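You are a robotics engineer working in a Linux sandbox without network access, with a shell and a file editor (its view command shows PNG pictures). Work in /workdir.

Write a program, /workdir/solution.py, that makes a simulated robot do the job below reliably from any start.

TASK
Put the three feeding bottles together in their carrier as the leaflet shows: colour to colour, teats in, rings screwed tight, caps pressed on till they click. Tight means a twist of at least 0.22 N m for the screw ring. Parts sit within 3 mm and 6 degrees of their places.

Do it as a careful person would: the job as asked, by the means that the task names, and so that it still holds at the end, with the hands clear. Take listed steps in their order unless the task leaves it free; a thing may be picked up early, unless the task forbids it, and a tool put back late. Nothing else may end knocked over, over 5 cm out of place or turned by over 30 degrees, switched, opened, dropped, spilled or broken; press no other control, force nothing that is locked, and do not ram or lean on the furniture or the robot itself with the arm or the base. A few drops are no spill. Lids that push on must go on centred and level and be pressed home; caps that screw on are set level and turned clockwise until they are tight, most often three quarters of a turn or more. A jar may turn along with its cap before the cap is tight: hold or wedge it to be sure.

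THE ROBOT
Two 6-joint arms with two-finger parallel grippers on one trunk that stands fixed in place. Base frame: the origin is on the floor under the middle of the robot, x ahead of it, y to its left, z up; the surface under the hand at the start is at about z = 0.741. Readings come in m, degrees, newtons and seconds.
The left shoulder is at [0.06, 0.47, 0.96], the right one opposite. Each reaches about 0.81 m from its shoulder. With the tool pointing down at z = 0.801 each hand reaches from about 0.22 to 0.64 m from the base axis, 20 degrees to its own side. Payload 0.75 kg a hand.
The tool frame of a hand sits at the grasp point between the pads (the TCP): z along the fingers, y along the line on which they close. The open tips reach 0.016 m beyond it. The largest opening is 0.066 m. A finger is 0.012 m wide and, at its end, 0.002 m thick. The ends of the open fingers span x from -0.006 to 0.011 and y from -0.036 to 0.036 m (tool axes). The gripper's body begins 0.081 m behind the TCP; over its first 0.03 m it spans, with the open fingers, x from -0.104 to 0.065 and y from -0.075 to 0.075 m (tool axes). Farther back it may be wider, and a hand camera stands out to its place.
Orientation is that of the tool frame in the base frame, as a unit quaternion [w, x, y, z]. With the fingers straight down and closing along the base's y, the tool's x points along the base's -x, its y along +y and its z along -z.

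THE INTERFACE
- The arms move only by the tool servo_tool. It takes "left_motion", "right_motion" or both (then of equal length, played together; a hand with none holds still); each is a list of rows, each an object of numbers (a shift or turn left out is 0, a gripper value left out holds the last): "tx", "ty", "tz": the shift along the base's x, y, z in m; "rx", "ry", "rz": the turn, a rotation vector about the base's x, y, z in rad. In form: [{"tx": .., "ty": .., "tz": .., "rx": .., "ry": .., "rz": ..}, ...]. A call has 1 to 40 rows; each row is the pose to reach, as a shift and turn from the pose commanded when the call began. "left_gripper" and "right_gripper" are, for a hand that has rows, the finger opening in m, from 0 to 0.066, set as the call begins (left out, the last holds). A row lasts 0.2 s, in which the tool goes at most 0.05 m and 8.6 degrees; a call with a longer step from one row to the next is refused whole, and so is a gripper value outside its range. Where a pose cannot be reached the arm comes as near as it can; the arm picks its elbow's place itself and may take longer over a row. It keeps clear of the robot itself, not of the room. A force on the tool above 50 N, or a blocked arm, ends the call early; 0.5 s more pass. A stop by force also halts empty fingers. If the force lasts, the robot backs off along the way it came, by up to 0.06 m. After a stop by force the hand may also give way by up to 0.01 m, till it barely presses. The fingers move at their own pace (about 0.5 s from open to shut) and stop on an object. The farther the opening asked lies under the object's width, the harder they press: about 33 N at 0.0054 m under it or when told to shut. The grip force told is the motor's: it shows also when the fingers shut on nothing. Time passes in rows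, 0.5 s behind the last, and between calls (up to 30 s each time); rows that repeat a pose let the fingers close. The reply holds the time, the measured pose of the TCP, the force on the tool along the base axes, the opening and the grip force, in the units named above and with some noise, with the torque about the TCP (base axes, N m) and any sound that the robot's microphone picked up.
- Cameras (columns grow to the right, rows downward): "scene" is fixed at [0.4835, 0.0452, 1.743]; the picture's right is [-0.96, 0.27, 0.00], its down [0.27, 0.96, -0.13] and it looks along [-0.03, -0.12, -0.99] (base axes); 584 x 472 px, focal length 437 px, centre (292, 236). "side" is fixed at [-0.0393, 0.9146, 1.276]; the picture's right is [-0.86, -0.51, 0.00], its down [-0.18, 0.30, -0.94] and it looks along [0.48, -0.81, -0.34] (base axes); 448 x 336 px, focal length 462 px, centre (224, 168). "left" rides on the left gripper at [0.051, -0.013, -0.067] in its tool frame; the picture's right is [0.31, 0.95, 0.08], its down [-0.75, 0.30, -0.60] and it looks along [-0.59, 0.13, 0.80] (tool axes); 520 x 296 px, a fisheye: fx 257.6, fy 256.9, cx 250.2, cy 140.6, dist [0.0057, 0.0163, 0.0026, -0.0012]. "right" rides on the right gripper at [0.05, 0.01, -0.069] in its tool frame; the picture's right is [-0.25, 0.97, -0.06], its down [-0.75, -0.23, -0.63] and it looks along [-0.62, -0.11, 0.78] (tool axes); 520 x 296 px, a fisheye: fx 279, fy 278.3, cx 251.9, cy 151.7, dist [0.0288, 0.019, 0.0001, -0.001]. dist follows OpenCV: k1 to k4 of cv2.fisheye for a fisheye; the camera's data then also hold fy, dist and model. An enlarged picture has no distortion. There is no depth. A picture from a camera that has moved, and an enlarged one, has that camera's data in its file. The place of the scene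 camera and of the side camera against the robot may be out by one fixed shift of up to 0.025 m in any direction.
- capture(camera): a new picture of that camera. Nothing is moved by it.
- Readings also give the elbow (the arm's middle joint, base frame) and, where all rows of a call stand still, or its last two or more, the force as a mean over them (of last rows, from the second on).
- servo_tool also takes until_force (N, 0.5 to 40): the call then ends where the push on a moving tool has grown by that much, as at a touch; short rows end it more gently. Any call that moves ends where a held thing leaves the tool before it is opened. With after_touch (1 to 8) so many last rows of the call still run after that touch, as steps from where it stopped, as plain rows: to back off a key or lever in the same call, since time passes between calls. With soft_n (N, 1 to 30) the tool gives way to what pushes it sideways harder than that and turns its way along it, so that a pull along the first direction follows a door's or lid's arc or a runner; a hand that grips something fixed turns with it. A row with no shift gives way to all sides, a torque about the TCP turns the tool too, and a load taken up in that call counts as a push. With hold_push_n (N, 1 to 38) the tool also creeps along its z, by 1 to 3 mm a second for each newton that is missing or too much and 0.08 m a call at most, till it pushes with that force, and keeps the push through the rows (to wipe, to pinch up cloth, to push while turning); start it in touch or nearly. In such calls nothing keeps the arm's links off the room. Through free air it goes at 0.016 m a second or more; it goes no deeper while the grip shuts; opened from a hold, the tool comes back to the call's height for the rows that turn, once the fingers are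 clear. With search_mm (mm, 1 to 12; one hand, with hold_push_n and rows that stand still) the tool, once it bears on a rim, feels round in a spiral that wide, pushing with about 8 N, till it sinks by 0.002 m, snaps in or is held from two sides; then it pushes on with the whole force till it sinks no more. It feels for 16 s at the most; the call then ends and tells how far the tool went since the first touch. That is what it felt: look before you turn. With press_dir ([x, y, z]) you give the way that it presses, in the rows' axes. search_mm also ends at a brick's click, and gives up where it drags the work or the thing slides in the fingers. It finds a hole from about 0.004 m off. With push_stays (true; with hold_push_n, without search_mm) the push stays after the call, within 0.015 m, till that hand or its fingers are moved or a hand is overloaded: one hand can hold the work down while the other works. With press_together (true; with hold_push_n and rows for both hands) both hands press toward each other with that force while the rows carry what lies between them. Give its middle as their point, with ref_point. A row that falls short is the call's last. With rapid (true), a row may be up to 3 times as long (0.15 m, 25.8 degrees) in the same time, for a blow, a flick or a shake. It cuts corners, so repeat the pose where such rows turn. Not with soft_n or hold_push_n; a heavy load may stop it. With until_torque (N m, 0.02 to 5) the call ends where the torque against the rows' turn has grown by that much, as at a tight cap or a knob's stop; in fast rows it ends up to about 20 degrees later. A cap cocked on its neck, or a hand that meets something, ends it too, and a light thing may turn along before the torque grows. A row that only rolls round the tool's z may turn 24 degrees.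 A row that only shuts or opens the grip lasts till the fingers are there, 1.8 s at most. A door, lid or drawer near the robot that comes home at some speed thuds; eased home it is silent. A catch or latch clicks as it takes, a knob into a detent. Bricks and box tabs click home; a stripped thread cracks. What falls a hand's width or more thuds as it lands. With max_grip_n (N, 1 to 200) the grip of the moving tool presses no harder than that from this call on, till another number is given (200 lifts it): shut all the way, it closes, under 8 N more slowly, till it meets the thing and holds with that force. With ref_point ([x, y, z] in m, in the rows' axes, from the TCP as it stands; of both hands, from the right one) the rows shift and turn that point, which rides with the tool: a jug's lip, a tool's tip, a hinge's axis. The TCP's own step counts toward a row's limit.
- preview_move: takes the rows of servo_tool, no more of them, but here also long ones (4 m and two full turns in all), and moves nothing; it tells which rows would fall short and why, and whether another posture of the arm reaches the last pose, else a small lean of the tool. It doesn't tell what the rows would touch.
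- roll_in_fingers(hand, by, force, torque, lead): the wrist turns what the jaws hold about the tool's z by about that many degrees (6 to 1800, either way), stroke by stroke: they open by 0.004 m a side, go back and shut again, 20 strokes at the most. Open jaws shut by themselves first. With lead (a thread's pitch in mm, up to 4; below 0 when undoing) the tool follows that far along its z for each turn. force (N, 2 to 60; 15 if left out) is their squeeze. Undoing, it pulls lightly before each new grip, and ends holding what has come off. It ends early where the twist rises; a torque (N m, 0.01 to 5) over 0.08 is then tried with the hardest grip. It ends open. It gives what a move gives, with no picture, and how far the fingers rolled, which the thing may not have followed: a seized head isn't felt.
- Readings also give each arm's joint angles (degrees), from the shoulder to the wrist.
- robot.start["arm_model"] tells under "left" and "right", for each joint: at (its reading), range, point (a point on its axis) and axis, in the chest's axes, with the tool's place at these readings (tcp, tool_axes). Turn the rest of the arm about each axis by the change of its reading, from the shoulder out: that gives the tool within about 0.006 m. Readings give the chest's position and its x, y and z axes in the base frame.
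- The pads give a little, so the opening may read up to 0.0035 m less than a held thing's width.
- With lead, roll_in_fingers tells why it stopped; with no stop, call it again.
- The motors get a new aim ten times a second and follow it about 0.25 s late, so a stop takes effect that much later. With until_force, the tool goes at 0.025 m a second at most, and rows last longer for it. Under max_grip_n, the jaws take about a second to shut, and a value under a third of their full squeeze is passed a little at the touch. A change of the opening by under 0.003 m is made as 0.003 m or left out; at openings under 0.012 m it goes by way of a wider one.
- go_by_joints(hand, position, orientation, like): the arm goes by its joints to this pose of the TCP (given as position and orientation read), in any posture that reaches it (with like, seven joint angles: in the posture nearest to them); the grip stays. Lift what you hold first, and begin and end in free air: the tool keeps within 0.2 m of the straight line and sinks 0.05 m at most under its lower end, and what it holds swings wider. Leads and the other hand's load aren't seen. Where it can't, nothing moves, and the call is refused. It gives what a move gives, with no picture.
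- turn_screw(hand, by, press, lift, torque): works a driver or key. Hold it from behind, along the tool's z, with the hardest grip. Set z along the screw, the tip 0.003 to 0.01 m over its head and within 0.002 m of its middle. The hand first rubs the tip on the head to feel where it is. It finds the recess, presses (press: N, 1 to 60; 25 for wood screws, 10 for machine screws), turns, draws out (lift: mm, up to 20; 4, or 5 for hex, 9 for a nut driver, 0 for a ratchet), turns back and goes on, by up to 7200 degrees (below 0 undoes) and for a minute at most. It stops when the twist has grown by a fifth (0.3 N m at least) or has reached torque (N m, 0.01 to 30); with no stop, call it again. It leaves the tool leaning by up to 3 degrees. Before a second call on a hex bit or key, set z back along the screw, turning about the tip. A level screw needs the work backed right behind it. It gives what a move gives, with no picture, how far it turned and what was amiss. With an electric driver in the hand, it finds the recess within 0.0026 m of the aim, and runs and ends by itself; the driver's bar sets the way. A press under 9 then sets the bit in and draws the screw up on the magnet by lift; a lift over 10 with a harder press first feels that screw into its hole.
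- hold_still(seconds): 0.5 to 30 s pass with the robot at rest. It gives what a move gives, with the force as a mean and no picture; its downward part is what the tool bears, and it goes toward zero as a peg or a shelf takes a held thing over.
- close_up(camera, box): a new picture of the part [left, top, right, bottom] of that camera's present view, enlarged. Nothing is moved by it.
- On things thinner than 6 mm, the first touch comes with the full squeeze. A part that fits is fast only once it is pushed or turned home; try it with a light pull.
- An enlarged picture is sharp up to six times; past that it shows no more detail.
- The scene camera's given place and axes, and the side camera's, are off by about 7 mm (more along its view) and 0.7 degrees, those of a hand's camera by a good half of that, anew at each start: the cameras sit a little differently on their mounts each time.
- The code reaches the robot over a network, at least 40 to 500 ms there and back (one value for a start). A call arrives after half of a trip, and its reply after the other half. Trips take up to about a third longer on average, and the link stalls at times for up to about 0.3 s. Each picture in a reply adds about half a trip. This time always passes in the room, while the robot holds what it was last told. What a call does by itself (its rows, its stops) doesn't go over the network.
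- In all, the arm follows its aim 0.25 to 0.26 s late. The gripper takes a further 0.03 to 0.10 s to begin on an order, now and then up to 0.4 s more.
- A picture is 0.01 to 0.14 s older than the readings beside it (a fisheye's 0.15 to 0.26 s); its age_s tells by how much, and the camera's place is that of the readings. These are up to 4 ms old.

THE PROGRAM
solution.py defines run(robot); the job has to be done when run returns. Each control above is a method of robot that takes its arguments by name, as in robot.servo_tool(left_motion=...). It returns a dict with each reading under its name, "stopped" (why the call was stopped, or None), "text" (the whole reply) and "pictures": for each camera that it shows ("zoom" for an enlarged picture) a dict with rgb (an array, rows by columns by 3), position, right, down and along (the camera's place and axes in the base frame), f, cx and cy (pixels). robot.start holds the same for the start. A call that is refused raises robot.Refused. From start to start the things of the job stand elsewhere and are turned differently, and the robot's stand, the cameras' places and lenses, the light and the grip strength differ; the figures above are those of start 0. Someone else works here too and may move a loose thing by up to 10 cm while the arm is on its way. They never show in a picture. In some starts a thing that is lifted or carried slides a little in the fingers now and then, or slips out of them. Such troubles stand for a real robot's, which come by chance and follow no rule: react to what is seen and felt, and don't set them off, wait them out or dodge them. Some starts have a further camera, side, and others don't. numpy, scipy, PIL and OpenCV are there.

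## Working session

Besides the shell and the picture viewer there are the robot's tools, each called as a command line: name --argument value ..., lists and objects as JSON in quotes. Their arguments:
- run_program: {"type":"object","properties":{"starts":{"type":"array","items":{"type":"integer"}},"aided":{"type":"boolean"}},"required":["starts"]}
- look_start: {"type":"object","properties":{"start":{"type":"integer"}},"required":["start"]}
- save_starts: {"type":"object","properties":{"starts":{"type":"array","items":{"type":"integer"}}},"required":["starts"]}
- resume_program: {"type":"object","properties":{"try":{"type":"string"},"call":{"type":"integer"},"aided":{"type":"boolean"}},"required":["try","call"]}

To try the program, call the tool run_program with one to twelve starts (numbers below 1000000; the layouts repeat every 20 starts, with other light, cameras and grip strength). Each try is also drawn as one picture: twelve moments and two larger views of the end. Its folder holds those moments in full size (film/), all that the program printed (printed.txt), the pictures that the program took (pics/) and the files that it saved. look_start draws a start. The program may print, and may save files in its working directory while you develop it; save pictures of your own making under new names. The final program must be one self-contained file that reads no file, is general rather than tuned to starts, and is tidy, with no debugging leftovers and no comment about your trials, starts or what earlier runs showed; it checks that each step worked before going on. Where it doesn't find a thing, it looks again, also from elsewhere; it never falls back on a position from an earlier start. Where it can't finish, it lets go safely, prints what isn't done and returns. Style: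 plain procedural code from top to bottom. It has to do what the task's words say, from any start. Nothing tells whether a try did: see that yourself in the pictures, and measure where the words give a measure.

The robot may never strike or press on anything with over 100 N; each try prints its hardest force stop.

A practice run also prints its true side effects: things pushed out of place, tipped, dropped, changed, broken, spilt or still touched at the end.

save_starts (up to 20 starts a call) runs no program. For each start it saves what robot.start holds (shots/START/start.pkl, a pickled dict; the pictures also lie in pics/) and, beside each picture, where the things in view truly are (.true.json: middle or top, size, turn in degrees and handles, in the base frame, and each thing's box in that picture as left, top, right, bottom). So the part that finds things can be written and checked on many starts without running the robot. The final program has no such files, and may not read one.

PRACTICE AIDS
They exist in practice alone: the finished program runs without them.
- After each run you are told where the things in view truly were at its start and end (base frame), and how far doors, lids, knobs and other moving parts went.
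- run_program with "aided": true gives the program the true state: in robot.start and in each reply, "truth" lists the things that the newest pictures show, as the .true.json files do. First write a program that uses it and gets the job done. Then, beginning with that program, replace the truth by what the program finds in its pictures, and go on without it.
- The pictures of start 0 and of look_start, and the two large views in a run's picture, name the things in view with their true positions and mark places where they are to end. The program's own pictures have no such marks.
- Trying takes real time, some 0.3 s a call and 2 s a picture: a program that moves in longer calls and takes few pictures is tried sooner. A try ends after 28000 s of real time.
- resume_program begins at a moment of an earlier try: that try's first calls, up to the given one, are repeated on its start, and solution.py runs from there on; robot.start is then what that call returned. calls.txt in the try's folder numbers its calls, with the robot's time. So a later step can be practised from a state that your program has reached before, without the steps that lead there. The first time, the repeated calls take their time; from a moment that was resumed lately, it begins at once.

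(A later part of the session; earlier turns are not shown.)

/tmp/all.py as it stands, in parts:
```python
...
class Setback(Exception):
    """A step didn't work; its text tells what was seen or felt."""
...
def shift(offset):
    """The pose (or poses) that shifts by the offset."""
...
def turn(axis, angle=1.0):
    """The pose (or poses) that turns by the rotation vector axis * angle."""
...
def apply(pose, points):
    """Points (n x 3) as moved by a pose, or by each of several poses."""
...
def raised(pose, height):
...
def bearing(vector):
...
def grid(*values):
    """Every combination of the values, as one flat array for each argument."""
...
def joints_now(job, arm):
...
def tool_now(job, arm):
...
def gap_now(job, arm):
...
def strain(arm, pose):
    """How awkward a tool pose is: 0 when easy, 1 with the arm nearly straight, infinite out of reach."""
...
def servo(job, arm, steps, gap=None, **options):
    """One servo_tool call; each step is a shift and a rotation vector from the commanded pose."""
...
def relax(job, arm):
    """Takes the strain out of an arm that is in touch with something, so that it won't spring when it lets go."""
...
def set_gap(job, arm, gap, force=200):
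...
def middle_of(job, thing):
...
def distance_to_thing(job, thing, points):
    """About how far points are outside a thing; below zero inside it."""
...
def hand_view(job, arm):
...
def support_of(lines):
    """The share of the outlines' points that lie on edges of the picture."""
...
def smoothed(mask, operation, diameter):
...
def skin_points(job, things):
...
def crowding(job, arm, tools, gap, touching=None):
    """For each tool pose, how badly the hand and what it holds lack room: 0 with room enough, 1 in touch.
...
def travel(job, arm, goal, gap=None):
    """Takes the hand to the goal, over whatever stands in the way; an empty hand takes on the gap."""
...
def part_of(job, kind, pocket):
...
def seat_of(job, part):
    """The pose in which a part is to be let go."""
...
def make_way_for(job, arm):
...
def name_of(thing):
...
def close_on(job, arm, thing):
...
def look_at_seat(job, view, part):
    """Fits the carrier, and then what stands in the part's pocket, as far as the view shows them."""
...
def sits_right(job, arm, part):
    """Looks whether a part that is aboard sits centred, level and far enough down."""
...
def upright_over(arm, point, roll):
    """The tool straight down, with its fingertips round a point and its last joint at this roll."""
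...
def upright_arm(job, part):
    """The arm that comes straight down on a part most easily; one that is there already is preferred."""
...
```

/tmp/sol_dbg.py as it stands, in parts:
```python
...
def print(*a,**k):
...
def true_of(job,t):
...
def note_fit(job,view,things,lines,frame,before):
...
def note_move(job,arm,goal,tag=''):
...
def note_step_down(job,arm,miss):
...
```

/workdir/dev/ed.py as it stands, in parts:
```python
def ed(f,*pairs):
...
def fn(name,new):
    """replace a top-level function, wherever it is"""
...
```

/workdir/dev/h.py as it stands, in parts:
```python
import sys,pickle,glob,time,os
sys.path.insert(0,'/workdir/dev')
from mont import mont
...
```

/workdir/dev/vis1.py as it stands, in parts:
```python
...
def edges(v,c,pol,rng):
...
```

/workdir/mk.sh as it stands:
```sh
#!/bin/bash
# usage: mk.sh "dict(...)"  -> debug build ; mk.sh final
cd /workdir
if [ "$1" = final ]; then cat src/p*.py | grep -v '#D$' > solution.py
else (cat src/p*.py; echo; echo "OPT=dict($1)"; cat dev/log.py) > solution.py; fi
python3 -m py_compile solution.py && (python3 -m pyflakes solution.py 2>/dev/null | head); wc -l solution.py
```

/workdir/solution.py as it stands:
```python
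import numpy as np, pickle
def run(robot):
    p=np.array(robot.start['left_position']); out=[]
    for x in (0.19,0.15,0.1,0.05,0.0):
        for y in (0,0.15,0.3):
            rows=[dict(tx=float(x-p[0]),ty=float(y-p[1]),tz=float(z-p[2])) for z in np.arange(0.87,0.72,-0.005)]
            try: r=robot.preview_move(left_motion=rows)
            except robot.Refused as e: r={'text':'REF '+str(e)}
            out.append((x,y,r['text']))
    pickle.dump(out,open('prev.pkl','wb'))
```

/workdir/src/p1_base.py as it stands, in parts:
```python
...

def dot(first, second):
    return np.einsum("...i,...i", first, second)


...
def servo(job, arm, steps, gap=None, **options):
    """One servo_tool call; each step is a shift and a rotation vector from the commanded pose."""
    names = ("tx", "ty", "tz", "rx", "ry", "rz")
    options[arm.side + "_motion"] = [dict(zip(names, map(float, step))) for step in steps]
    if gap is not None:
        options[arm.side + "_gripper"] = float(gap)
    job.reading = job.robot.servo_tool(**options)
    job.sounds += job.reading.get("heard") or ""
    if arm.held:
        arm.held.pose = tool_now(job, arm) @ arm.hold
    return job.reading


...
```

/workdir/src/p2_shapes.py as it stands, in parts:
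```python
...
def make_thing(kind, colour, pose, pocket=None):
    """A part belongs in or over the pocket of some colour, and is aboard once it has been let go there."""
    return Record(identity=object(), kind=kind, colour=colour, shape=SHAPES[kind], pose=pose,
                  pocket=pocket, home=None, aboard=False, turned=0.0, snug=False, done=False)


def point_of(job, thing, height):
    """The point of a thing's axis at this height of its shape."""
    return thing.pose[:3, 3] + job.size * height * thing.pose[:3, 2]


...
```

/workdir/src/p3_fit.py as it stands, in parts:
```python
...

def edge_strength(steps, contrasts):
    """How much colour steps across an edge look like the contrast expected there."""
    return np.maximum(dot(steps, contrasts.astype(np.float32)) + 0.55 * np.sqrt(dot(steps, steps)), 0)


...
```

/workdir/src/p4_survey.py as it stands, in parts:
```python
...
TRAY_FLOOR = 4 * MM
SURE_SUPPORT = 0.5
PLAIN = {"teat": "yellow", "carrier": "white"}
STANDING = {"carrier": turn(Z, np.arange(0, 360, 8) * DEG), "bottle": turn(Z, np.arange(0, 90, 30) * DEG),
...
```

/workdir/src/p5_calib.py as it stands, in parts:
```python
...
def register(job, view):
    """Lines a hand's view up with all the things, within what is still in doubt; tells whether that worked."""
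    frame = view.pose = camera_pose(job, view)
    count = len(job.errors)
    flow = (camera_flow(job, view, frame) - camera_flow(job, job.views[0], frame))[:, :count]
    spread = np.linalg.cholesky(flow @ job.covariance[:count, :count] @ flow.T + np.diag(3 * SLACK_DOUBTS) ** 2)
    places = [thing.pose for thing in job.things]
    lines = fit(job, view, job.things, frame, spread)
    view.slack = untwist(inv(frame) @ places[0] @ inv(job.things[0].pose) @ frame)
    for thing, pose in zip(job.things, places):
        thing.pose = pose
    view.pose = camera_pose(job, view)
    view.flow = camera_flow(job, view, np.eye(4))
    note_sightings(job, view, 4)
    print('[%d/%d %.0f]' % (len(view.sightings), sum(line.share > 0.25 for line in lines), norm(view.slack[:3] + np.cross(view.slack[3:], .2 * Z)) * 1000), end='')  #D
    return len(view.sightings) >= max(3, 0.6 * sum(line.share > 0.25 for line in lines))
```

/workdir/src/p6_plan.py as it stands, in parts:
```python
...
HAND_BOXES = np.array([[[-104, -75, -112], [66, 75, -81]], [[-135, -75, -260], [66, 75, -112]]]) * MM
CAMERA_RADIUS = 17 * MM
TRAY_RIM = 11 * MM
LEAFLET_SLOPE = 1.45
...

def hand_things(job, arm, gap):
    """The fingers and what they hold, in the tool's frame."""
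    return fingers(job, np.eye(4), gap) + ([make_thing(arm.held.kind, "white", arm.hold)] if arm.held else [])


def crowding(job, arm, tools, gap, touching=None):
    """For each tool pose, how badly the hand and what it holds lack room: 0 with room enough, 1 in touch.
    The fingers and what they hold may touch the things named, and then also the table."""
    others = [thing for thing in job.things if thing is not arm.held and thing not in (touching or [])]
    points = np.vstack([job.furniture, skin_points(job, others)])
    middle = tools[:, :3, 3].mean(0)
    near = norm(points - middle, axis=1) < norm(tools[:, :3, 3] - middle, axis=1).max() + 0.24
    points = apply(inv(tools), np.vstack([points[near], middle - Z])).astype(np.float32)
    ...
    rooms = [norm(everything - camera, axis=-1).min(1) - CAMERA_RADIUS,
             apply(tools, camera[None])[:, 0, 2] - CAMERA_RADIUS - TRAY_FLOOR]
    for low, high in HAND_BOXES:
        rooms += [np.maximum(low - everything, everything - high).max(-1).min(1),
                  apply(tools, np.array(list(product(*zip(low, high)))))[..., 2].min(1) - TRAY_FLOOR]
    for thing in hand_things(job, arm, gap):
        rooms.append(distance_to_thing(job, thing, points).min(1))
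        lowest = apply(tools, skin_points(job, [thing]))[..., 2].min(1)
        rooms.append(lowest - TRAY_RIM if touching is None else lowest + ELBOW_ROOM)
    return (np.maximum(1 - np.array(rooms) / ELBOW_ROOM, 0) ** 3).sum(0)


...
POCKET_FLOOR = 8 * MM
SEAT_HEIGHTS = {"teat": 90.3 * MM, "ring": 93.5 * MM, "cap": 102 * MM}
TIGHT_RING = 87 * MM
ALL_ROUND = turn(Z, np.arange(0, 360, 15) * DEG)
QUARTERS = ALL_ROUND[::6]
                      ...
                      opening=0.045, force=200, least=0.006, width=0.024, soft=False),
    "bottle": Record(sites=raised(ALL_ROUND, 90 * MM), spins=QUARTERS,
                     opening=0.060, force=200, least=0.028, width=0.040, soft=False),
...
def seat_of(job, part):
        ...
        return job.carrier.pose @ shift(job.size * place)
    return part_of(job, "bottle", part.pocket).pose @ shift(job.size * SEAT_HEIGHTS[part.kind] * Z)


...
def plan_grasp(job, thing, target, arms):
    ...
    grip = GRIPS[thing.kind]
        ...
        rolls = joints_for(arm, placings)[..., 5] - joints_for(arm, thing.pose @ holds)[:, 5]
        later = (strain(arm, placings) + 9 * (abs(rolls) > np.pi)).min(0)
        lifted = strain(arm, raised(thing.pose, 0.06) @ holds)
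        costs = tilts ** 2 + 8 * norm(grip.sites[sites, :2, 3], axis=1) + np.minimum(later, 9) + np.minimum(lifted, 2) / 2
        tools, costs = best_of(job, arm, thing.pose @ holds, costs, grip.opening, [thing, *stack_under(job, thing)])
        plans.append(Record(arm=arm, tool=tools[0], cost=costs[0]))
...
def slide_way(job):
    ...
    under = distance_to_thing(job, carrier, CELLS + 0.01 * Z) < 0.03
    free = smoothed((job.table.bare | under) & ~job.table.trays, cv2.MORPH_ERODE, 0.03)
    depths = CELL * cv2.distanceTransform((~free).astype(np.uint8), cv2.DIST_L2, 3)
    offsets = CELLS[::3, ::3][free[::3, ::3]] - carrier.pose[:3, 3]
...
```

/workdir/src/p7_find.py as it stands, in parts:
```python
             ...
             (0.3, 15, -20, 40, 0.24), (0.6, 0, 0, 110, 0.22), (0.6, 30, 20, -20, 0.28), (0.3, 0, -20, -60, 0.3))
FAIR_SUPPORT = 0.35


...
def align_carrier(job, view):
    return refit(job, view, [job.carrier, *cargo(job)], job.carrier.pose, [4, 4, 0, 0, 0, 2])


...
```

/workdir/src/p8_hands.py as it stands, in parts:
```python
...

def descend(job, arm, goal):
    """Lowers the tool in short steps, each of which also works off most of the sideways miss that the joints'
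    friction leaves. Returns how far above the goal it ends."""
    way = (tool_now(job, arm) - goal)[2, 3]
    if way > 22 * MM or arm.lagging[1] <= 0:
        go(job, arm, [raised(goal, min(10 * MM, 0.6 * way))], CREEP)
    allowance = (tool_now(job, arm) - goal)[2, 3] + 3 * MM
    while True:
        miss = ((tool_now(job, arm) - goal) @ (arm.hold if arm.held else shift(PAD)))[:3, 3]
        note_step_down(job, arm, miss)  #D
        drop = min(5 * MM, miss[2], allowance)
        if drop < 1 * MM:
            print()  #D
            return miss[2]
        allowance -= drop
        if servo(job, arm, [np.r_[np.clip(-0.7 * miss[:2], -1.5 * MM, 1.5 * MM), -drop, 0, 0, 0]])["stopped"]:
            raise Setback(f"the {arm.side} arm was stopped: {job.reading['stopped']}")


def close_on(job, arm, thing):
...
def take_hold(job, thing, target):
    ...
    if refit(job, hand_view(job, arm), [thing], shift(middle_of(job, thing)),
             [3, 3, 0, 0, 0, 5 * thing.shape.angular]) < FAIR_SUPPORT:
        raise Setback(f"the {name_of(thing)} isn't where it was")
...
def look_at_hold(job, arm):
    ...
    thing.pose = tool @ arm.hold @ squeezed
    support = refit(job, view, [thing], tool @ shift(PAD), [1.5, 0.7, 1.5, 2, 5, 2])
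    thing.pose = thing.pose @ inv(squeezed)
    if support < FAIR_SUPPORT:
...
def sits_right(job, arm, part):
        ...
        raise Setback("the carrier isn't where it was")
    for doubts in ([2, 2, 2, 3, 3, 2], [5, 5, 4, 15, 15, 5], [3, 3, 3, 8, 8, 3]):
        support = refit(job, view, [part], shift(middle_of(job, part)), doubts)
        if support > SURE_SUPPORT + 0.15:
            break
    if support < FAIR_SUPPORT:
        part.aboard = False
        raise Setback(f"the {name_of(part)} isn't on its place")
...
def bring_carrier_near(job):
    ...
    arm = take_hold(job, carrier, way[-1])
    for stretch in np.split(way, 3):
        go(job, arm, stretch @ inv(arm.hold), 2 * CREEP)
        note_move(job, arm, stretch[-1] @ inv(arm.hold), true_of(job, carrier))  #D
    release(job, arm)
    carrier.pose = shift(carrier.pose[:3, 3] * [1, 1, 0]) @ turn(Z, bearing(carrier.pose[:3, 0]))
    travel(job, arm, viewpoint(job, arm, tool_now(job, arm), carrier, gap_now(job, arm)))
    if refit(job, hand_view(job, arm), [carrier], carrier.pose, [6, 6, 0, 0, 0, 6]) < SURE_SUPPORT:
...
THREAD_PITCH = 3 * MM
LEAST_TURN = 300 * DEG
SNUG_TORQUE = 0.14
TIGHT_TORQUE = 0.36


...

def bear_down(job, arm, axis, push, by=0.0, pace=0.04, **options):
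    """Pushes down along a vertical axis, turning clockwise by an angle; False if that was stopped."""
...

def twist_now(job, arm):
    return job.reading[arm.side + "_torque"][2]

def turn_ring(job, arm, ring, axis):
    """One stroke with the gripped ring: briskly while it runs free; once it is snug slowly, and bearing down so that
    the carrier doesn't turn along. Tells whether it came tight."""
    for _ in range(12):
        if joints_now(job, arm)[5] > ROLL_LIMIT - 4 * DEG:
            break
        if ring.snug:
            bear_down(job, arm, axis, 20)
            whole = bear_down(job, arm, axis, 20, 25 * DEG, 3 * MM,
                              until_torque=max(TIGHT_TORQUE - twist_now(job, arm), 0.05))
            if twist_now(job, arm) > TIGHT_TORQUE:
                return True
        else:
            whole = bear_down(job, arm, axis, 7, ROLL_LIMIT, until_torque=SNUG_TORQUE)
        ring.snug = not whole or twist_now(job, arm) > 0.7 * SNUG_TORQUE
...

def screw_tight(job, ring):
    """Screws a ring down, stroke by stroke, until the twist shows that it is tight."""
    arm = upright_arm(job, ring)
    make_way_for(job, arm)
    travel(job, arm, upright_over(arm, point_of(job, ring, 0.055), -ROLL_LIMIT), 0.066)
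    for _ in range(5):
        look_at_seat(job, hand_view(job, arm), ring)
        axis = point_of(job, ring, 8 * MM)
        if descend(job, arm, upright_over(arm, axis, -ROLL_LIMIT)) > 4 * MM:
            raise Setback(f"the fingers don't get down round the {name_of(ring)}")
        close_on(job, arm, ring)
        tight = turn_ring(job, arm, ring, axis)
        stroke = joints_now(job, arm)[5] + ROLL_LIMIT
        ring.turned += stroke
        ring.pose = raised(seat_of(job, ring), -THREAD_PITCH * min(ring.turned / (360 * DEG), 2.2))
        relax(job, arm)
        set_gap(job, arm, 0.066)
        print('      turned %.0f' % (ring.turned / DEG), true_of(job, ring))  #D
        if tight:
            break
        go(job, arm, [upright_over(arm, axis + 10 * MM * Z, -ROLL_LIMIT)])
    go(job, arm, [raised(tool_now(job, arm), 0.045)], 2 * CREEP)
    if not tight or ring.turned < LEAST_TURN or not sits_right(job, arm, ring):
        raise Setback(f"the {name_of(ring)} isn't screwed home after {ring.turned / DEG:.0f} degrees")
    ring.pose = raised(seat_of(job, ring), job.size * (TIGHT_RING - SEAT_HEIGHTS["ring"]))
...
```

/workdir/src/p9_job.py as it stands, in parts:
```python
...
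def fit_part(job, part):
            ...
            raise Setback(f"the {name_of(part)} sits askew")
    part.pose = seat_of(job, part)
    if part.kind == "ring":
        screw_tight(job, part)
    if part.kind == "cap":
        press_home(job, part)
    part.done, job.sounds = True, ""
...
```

```bash
cd /workdir && cat > /tmp/e.py <<'EOF'
import sys; sys.path.insert(0,'/workdir/dev')
from ed import *
ed('p2',"pocket=pocket, home=None, aboard=False, turned=0.0, snug=False, done=False)","pocket=pocket, home=None, aboard=False, turned=0.0, twists=[0.0], done=False)")
fn('refit','''
def refit(job, view, things, frame, *doubts):
    """Fits things together within ever wider doubts of their pose (mm and degrees, in the frame) until they fit well;
    a further fit has to be clearly better to count. Returns their support."""
    starts = poses = [thing.pose for thing in things]
    support = 0.1
    for doubt in doubts:
        set_poses(things, starts)
        lines = fit(job, view, things, frame, np.diag(doubt * np.repeat([MM, DEG], 3)))
        note_fit(job, view, things, lines, frame, starts[0])  #D
        if support_of(lines) > support + 0.1:
            support, poses = support_of(lines), [thing.pose for thing in things]
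        if support > GOOD_SUPPORT:
            break
    set_poses(things, poses)
    return support
''')
ed('p3','''def edge_strength(''','''# Shares of an outline that lie on the picture's edges.
FAIR_SUPPORT, SURE_SUPPORT, GOOD_SUPPORT = 0.35, 0.5, 0.6


def edge_strength(''')
ed('p4','SURE_SUPPORT = 0.5\n','')
ed('p7','FAIR_SUPPORT = 0.35\n','',
 "job.carrier.pose, [4, 4, 0, 0, 0, 2])","job.carrier.pose,\n                 [4, 4, 0, 0, 0, 2], [15, 15, 0, 0, 0, 10])")
ed('p2','''def point_of(''','''def set_poses(things, poses):
    for thing, pose in zip(things, poses):
        thing.pose = pose


def point_of(''')
ed('p5','''    for thing, pose in zip(job.things, places):
        thing.pose = pose
''','''    set_poses(job.things, places)
''')
ed('p6','''CAMERA_RADIUS = 17 * MM
''','''HAND_POINTS = np.vstack([np.column_stack(grid(*map(np.linspace, *box, (8, 7, 2)))) for box in HAND_BOXES])
CAMERA_RADIUS = 17 * MM
STAND_EDGE = np.array([0.185, 0, 0.82])
''','''def hand_things(''','''def headroom(arm, points, floor):
    """How far each set of points is clear of a floor at this height, and of the stand that bears the arms."""
    beyond = points - (ROUGH_BASE + arm.errors[6:9] + STAND_EDGE)
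    return np.minimum(points[..., 2] - floor, np.maximum(beyond[..., 0], beyond[..., 2]) - 10 * MM).min(-1)


def hand_things(''',
'''             apply(tools, camera[None])[:, 0, 2] - CAMERA_RADIUS - TRAY_FLOOR]
    for low, high in HAND_BOXES:
        rooms += [np.maximum(low - everything, everything - high).max(-1).min(1),
                  apply(tools, np.array(list(product(*zip(low, high)))))[..., 2].min(1) - TRAY_FLOOR]
    for thing in hand_things(job, arm, gap):
        rooms.append(distance_to_thing(job, thing, points).min(1))
        lowest = apply(tools, skin_points(job, [thing]))[..., 2].min(1)
        rooms.append(lowest - TRAY_RIM if touching is None else lowest + ELBOW_ROOM)
''','''             headroom(arm, apply(tools, camera[None]), TRAY_FLOOR) - CAMERA_RADIUS,
             headroom(arm, apply(tools, HAND_POINTS), TRAY_FLOOR),
             *(np.maximum(low - everything, everything - high).max(-1).min(1) for low, high in HAND_BOXES)]
    for thing in hand_things(job, arm, gap):
        rooms += [distance_to_thing(job, thing, points).min(1),
                  headroom(arm, apply(tools, skin_points(job, [thing])), TRAY_RIM if touching is None else -ELBOW_ROOM)]
''',
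'''SEAT_HEIGHTS = {"teat": 90.3 * MM, "ring": 93.5 * MM, "cap": 102 * MM}
TIGHT_RING = 87 * MM
''','''# What a part is set on, and how far up that it comes to rest.
SEATS = {"teat": ("bottle", 90.3 * MM), "ring": ("bottle", 93.5 * MM), "cap": ("ring", 17 * MM)}
''',
'''    return part_of(job, "bottle", part.pocket).pose @ shift(job.size * SEAT_HEIGHTS[part.kind] * Z)
''','''    kind, height = SEATS[part.kind]
    return part_of(job, kind, part.pocket).pose @ shift(job.size * height * Z)
''',
'raised(ALL_ROUND, 90 * MM)','raised(ALL_ROUND, 89 * MM)',
'''        later = (strain(arm, placings) + 9 * (abs(rolls) > np.pi)).min(0)
''','''        later = (strain(arm, placings) + 9 * (abs(rolls) > np.pi)).min(0)
        if thing is job.carrier:
            later += 4 * crowding(job, arm, target @ holds, grip.opening, [thing])
''',
'''    free = smoothed((job.table.bare | under) & ~job.table.trays, cv2.MORPH_ERODE, 0.03)
''','''    free = (job.table.bare | under) & ~job.table.trays & (CELLS[..., 0] > STAND_EDGE[0] + 0.025)
    free = smoothed(free, cv2.MORPH_ERODE, 0.03)
''')
fn('descend','''
def descend(job, arm, goal):
    """Lowers the tool in short steps, each of which also works off most of the sideways miss that the joints'
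    friction leaves, for as long as the tool follows. Returns how far above the goal it ends."""
    way = (tool_now(job, arm) - goal)[2, 3]
    if way > 22 * MM or arm.lagging[1] <= 0:
        go(job, arm, [raised(goal, min(10 * MM, 0.6 * way))], CREEP)
    ordered = (tool_now(job, arm) - goal)[2, 3]
    while True:
        miss = ((tool_now(job, arm) - goal) @ (arm.hold if arm.held else shift(PAD)))[:3, 3]
        note_step_down(job, arm, miss)  #D
        drop = min(5 * MM, miss[2], ordered + 3 * MM, ordered + 7 * MM - miss[2])
        if drop < 1 * MM:
            print()  #D
            return miss[2]
        ordered -= drop
        if servo(job, arm, [np.r_[np.clip(-0.7 * miss[:2], -1.5 * MM, 1.5 * MM), -drop, 0, 0, 0]])["stopped"]:
            raise Setback(f"the {arm.side} arm was stopped: {job.reading['stopped']}")
''')
ed('p8','''    support = refit(job, view, [thing], tool @ shift(PAD), [1.5, 0.7, 1.5, 2, 5, 2])
''','''    between_pads = tool @ shift(PAD) @ turn(Y, np.arctan2(arm.hold[0, 2], arm.hold[2, 2]))
    support = refit(job, view, [thing], between_pads, [1.5, 0.7, 1.5, 2, 5, 0.7], [5, 1, 5, 4, 20, 8])
''',
'''             [3, 3, 0, 0, 0, 5 * thing.shape.angular]) < FAIR_SUPPORT:''','''             [3, 3, 0, 0, 0, 5 * thing.shape.angular]) < FAIR_SUPPORT + 0.1:''',
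'''    for doubts in ([2, 2, 2, 3, 3, 2], [5, 5, 4, 15, 15, 5], [3, 3, 3, 8, 8, 3]):
        support = refit(job, view, [part], shift(middle_of(job, part)), doubts)
        if support > SURE_SUPPORT + 0.15:
            break
    if support < FAIR_SUPPORT:
''','''    if refit(job, view, [part], shift(middle_of(job, part)),
             [2, 2, 2, 3, 3, 2], [3, 3, 3, 8, 8, 3], [5, 5, 5, 15, 15, 5]) < FAIR_SUPPORT:
''',
'''    carrier.pose = shift(carrier.pose[:3, 3] * [1, 1, 0]) @ turn(Z, bearing(carrier.pose[:3, 0]))
''','',
'''    for stretch in np.split(way, 3):
        go(job, arm, stretch @ inv(arm.hold), 2 * CREEP)
''','''    for stretch in np.split(way, 3):
        go(job, arm, stretch @ inv(arm.hold), 2 * CREEP)
''',
'''LEAST_TURN = 300 * DEG
SNUG_TORQUE = 0.14
TIGHT_TORQUE = 0.36
''','''LEAST_TURN = 270 * DEG
# Twists as the wrist reads them, which is about 0.04 N m more than the ring gets.
SNUG_TWIST, SURE_TWIST, TIGHT_TWIST = 0.16, 0.3, 0.38
''')
ed('p1','''    if arm.held:
        arm.held.pose = tool_now(job, arm) @ arm.hold
''','''    if arm.held:
        pose = tool_now(job, arm) @ arm.hold
        arm.held.pose = on_the_table(pose) if arm.held is job.carrier else pose
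''','''def dot(''','''def on_the_table(pose):
    return shift(pose[:3, 3] * [1, 1, 0]) @ turn(Z, bearing(pose[:3, 0]))


def dot(''')
fn('bear_down','''
def bear_down(job, arm, axis, push, by=0.0):
    """Pushes down along a vertical axis while turning clockwise by an angle; returns how far the hand has turned."""
    roll = joints_now(job, arm)[5]
    by = min(by, ROLL_LIMIT - roll)
    height = tool_now(job, arm)[2, 3] - PAD[2] - THREAD_PITCH * by / (360 * DEG)
    go(job, arm, [upright_over(arm, np.r_[axis[:2], height], roll + by)], push=push)
    note_move(job, arm, upright_over(arm, axis, joints_now(job, arm)[5]), 'push %d roll %.0f' % (push, joints_now(job, arm)[5] / DEG))  #D
    return joints_now(job, arm)[5] - roll
''')
fn('twist_now','''
def is_tight(ring):
    """Whether the last two readings of the twist are well beyond what is asked, or many of them surely so."""
    return sum(ring.twists[-2:]) > 2 * TIGHT_TWIST or sum(ring.twists[-8:]) > 8 * SURE_TWIST


def screwed_down(job, ring):
    """Where a ring sits after the turns that it has had."""
    return raised(seat_of(job, ring), -THREAD_PITCH * min(ring.turned / (360 * DEG), 2.5))
''')
fn('turn_ring','''
def turn_ring(job, arm, ring, axis):
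    """One stroke with the gripped ring. As the twist grows the steps shorten, and the hand bears down harder
    so that the carrier doesn't turn along."""
    gap = gap_now(job, arm)
    while joints_now(job, arm)[5] < ROLL_LIMIT - 5 * DEG and not is_tight(ring):
        push = 7 + 3 * sum(twist > SNUG_TWIST for twist in ring.twists[-7:])
        step = np.clip(110 * (SURE_TWIST - ring.twists[-1]), 2.5, 30) * DEG
        ring.turned += bear_down(job, arm, axis, push, step)
        ring.twists.append(job.reading[arm.side + "_torque"][2])
        ring.pose = screwed_down(job, ring)
        if norm(tool_now(job, arm)[:3, 3] - PAD[2] * Z - axis) > 7 * MM or gap_now(job, arm) < gap - 2.5 * MM:
            break
''')
fn('screw_tight','''
def screw_tight(job, ring):
    """Screws a ring down, stroke by stroke, until the twist shows that it is tight."""
    arm = upright_arm(job, ring)
    make_way_for(job, arm)
    travel(job, arm, upright_over(arm, point_of(job, ring, 0.055), -ROLL_LIMIT), 0.066)
    for _ in range(6):
        look_at_seat(job, hand_view(job, arm), ring)
        axis = point_of(job, ring, 8 * MM)
        if descend(job, arm, upright_over(arm, axis, -ROLL_LIMIT)) > 4 * MM:
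            raise Setback(f"the fingers don't get down round the {name_of(ring)}")
        close_on(job, arm, ring)
        turn_ring(job, arm, ring, axis)
        relax(job, arm)
        set_gap(job, arm, 0.066)
        print('      turned %.0f' % (ring.turned / DEG), true_of(job, ring))  #D
        if is_tight(ring):
            break
        go(job, arm, [upright_over(arm, axis + 10 * MM * Z, -ROLL_LIMIT)])
    go(job, arm, [raised(tool_now(job, arm), 0.045)], 2 * CREEP)
    if not is_tight(ring) or ring.turned < LEAST_TURN or not sits_right(job, arm, ring):
        raise Setback(f"the {name_of(ring)} isn't screwed home after {ring.turned / DEG:.0f} degrees")
    ring.pose = screwed_down(job, ring)
''')
ed('p9','''    part.pose = seat_of(job, part)
    if part.kind == "ring":
''','''    part.pose = screwed_down(job, part)
    if part.kind == "ring" and not is_tight(part):
''','''    if part.kind == "cap":
''','''    if part.kind == "cap":
''')
EOF
python3 /tmp/e.py && ./mk.sh "setbacks=4" && ls /tmp/cal*.pkl && timeout 550 python3 dev/t11.py 2>&1 | cut -c1-230
```

```text
1697 solution.py
/tmp/cal100.pkl
/tmp/cal101.pkl
/tmp/cal102.pkl
/tmp/cal103.pkl
/tmp/cal104.pkl
/tmp/cal105.pkl
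/tmp/cal106.pkl
/tmp/cal107.pkl
/tmp/cal108.pkl
/tmp/cal109.pkl
/tmp/cal110.pkl
/tmp/cal16.pkl
   slide [-200.9   97.3] -15 work 0.18 overlap [ 0.  0.  0.  5. 14. 19. 18.  5.  0.  0.  0.  0.]
100 now inf spot [ 0.29 -0.01] 85 0.18 0.5s
   grasp right cost 0.40 tilt 8 strain 0.00 crowd 0.00 [38. 47. 73. -4. 52. 34.]
     bl:0.0/8/.00 bl:0.1/16/.00 bl:0.1/23/.00 tl:0.1/23/.00 tl:0.0/8/.00 tl:0.2/29/.00 rr:0.3/0/.07 rr:0.1/16/.01 rr:0.5/0/.13 cr:0.1/16/.00 cr:0.0/8/.00 cr:0.0/0/.00 1.4s
   slide [-284.77  149.75] 0 work 0.20 overlap [ 0.  0.  0. 10. 19. 29. 38. 38. 14.  0.  0.  0.]
101 now inf spot [ 0.29 -0.01] -97 0.20 0.5s
   grasp right cost 0.86 tilt 0 strain 0.29 crowd 0.00 [  29.   56.   52.   -1.   70. -141.]
     bl:0.1/23/.00 bl:0.1/16/.00 bl:0.4/35/.00 tl:0.1/16/.00 tl:0.2/29/.00 tl:0.6/42/.00 rr:0.0/0/.00 rr:0.1/16/.00 rr:0.4/0/.10 cr:0.0/8/.00 cr:0.1/16/.00 cr:0.0/0/.00 1.3s
   slide [-236.66  -84.78] -30 work 0.24 overlap [0. 0. 0. 0. 0. 0. 0. 0. 5. 0. 0. 0.]
102 now inf spot [0.32 0.02] 113 0.24 0.5s
   grasp left cost 0.47 tilt 23 strain 0.01 crowd 0.00 [-32.  50.  69.  -5.  39.   6.]
     bl:0.0/0/.00 bl:0.1/16/.00 bl:0.0/0/.00 tl:0.2/23/.00 tl:0.0/8/.00 tl:0.0/0/.00 rr:0.4/8/.07 rr:2.9/35/.47 rr:0.1/16/.00 cr:0.2/23/.00 cr:0.1/16/.01 cr:0.4/35/.00 1.4s
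   slide [-221.42  -47.99] 15 work 0.20 overlap [0. 0. 0. 0. 0. 0. 0. 0. 0. 0. 0. 0.]
103 now inf spot [ 0.33 -0.02] 55 0.20 0.4s
   grasp left cost 0.97 tilt 35 strain 0.13 crowd 0.00 [-37.  58.  59. -15.  31.  23.]
     bl:0.0/8/.00 bl:0.0/16/.00 bl:0.1/23/.00 tl:0.2/23/.00 tl:0.0/16/.00 tl:0.0/16/.00 rr:0.9/23/.14 rr:0.1/16/.00 rr:0.3/16/.03 cr:0.0/8/.00 cr:0.2/23/.00 cr:0.2/23/.00 1.4s
   slide [-265.88  -25.31] 0 work 0.25 overlap [0. 0. 0. 0. 0. 0. 0. 0. 0. 0. 0. 0.]
104 now inf spot [0.33 0.02] 119 0.25 0.5s
   grasp left cost 1.12 tilt 23 strain 0.15 crowd 0.00 [-28.  56.  58. -17.  50.  43.]
     bl:0.0/8/.00 bl:0.6/29/.00 bl:0.2/23/.00 tl:0.4/35/.00 tl:0.0/8/.00 tl:0.1/16/.00 rr:0.2/23/.00 rr:0.1/16/.00 rr:0.0/16/.00 cr:0.2/16/.02 cr:0.5/23/.06 cr:0.4/0/.10 1.4s
   slide [-285.73   55.44] -15 work 0.18 overlap [0. 0. 0. 0. 0. 0. 0. 0. 0. 0. 0. 0.]
105 now inf spot [0.3  0.01] -74 0.18 0.4s
   grasp right cost 2.20 tilt 23 strain 0.72 crowd 0.00 [28. 66. 39.  2. 54. -4.]
     bl:0.2/29/.00 bl:0.0/8/.00 bl:0.0/0/.00 tl:0.0/0/.00 tl:0.1/16/.00 tl:0.4/35/.00 rr:0.7/0/.17 rr:0.0/0/.00 rr:0.8/16/.15 cr:0.0/8/.00 cr:0.1/16/.00 cr:0.0/0/.00 1.3s
   slide [-239.75   14.36] -45 work 0.22 overlap [0. 0. 0. 0. 0. 0. 0. 0. 0. 0. 0. 0.]
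106 now inf spot [0.33 0.02] -50 0.22 0.5s
   grasp left cost 1.29 tilt 29 strain 0.06 crowd 0.00 [-43.  55.  64. -27.  46.  74.]
     bl:0.0/8/.00 bl:0.2/29/.00 bl:0.0/8/.00 tl:0.4/35/.00 tl:0.0/16/.00 tl:0.2/23/.00 rr:0.2/23/.00 rr:0.1/16/.02 rr:0.1/16/.00 cr:0.0/8/.00 cr:0.0/16/.00 cr:0.2/23/.00 1.4s
   slide [-223.31    1.59] -15 work 0.25 overlap [0. 0. 0. 0. 0. 0. 0. 0. 0. 0. 0. 0.]
107 now inf spot [0.3  0.01] -83 0.25 0.5s
   grasp left cost 0.92 tilt 23 strain 0.03 crowd 0.00 [-35.  50.  67. -16.  48.  41.]
     bl:0.2/23/.00 bl:0.0/8/.00 bl:0.0/8/.00 tl:0.0/8/.00 tl:0.0/8/.00 tl:0.2/29/.00 rr:0.6/29/.07 rr:0.1/16/.00 rr:0.7/29/.10 cr:0.0/16/.00 cr:0.2/23/.00 cr:0.1/23/.00 1.3s
   slide [-249.57  -40.4 ] 45 work 0.19 overlap [0. 0. 0. 0. 0. 0. 0. 0. 0. 0. 0. 0.]
108 now inf spot [ 0.33 -0.01] -132 0.19 0.6s
   grasp right cost 1.66 tilt 42 strain 0.12 crowd 0.00 [ 40.  60.  59.  51.  45. -85.]
     bl:0.1/16/.00 bl:0.0/16/.00 bl:0.4/35/.00 tl:0.1/23/.00 tl:0.3/29/.00 tl:0.1/16/.00 rr:0.3/16/.05 rr:0.0/8/.01 rr:0.4/23/.05 cr:0.4/29/.03 cr:0.1/8/.01 cr:0.0/0/.00 1.5s
   slide [-237.24  -72.35] 0 work 0.22 overlap [0. 0. 0. 0. 0. 0. 0. 0. 0. 0. 0. 0.]
109 now inf spot [ 0.33 -0.01] -122 0.22 0.5s
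   grasp left cost 0.73 tilt 29 strain 0.10 crowd 0.00 [-36.  55.  61.   3.  39.  -4.]
     bl:0.1/23/.00 bl:0.1/8/.00 bl:0.0/8/.00 tl:0.1/23/.00 tl:0.0/16/.00 tl:0.1/23/.00 rr:2.3/35/.30 rr:0.2/16/.02 rr:0.1/8/.02 cr:0.0/8/.00 cr:0.5/35/.00 cr:0.8/16/.12 1.4s
   slide [-286.09  -32.98] 30 work 0.23 overlap [ 0.  5.  5. 14. 14. 12.  0.  0.  0.  0.  0.  0.]
110 now inf spot [0.29 0.02] -84 0.23 0.5s
   grasp right cost 1.51 tilt 42 strain 0.14 crowd 0.01 [ 34.  60.  58.  44.  31. -63.]
     bl:0.0/0/.00 bl:0.1/16/.00 bl:0.1/16/.00 tl:0.0/0/.00 tl:0.1/16/.00 tl:0.1/16/.00 rr:0.4/16/.09 rr:0.1/16/.00 rr:0.8/29/.07 cr:0.0/8/.00 cr:0.2/23/.00 cr:0.2/23/.00 1.4s
   slide [1.6  5.38] 0 work 0.00 overlap [0. 0. 0. 0. 0. 0. 0. 0. 0. 0. 0. 0.]
16 now 0.00 spot [ 0.42 -0.41] 130 0.00 0.2s
   grasp right cost 0.31 tilt 0 strain 0.00 crowd 0.00 [  4.  20. 124.   1.  36.  53.]
     br:0.3/35/.00 br:0.1/16/.00 br:0.1/16/.00 tr:0.0/8/.00 tr:0.0/0/.00 tr:0.0/0/.00 rr:3.3/16/.81 rr:0.0/0/.00 rr:0.0/0/.01 cr:0.0/0/.01 cr:1.6/8/.38 0.9s
```

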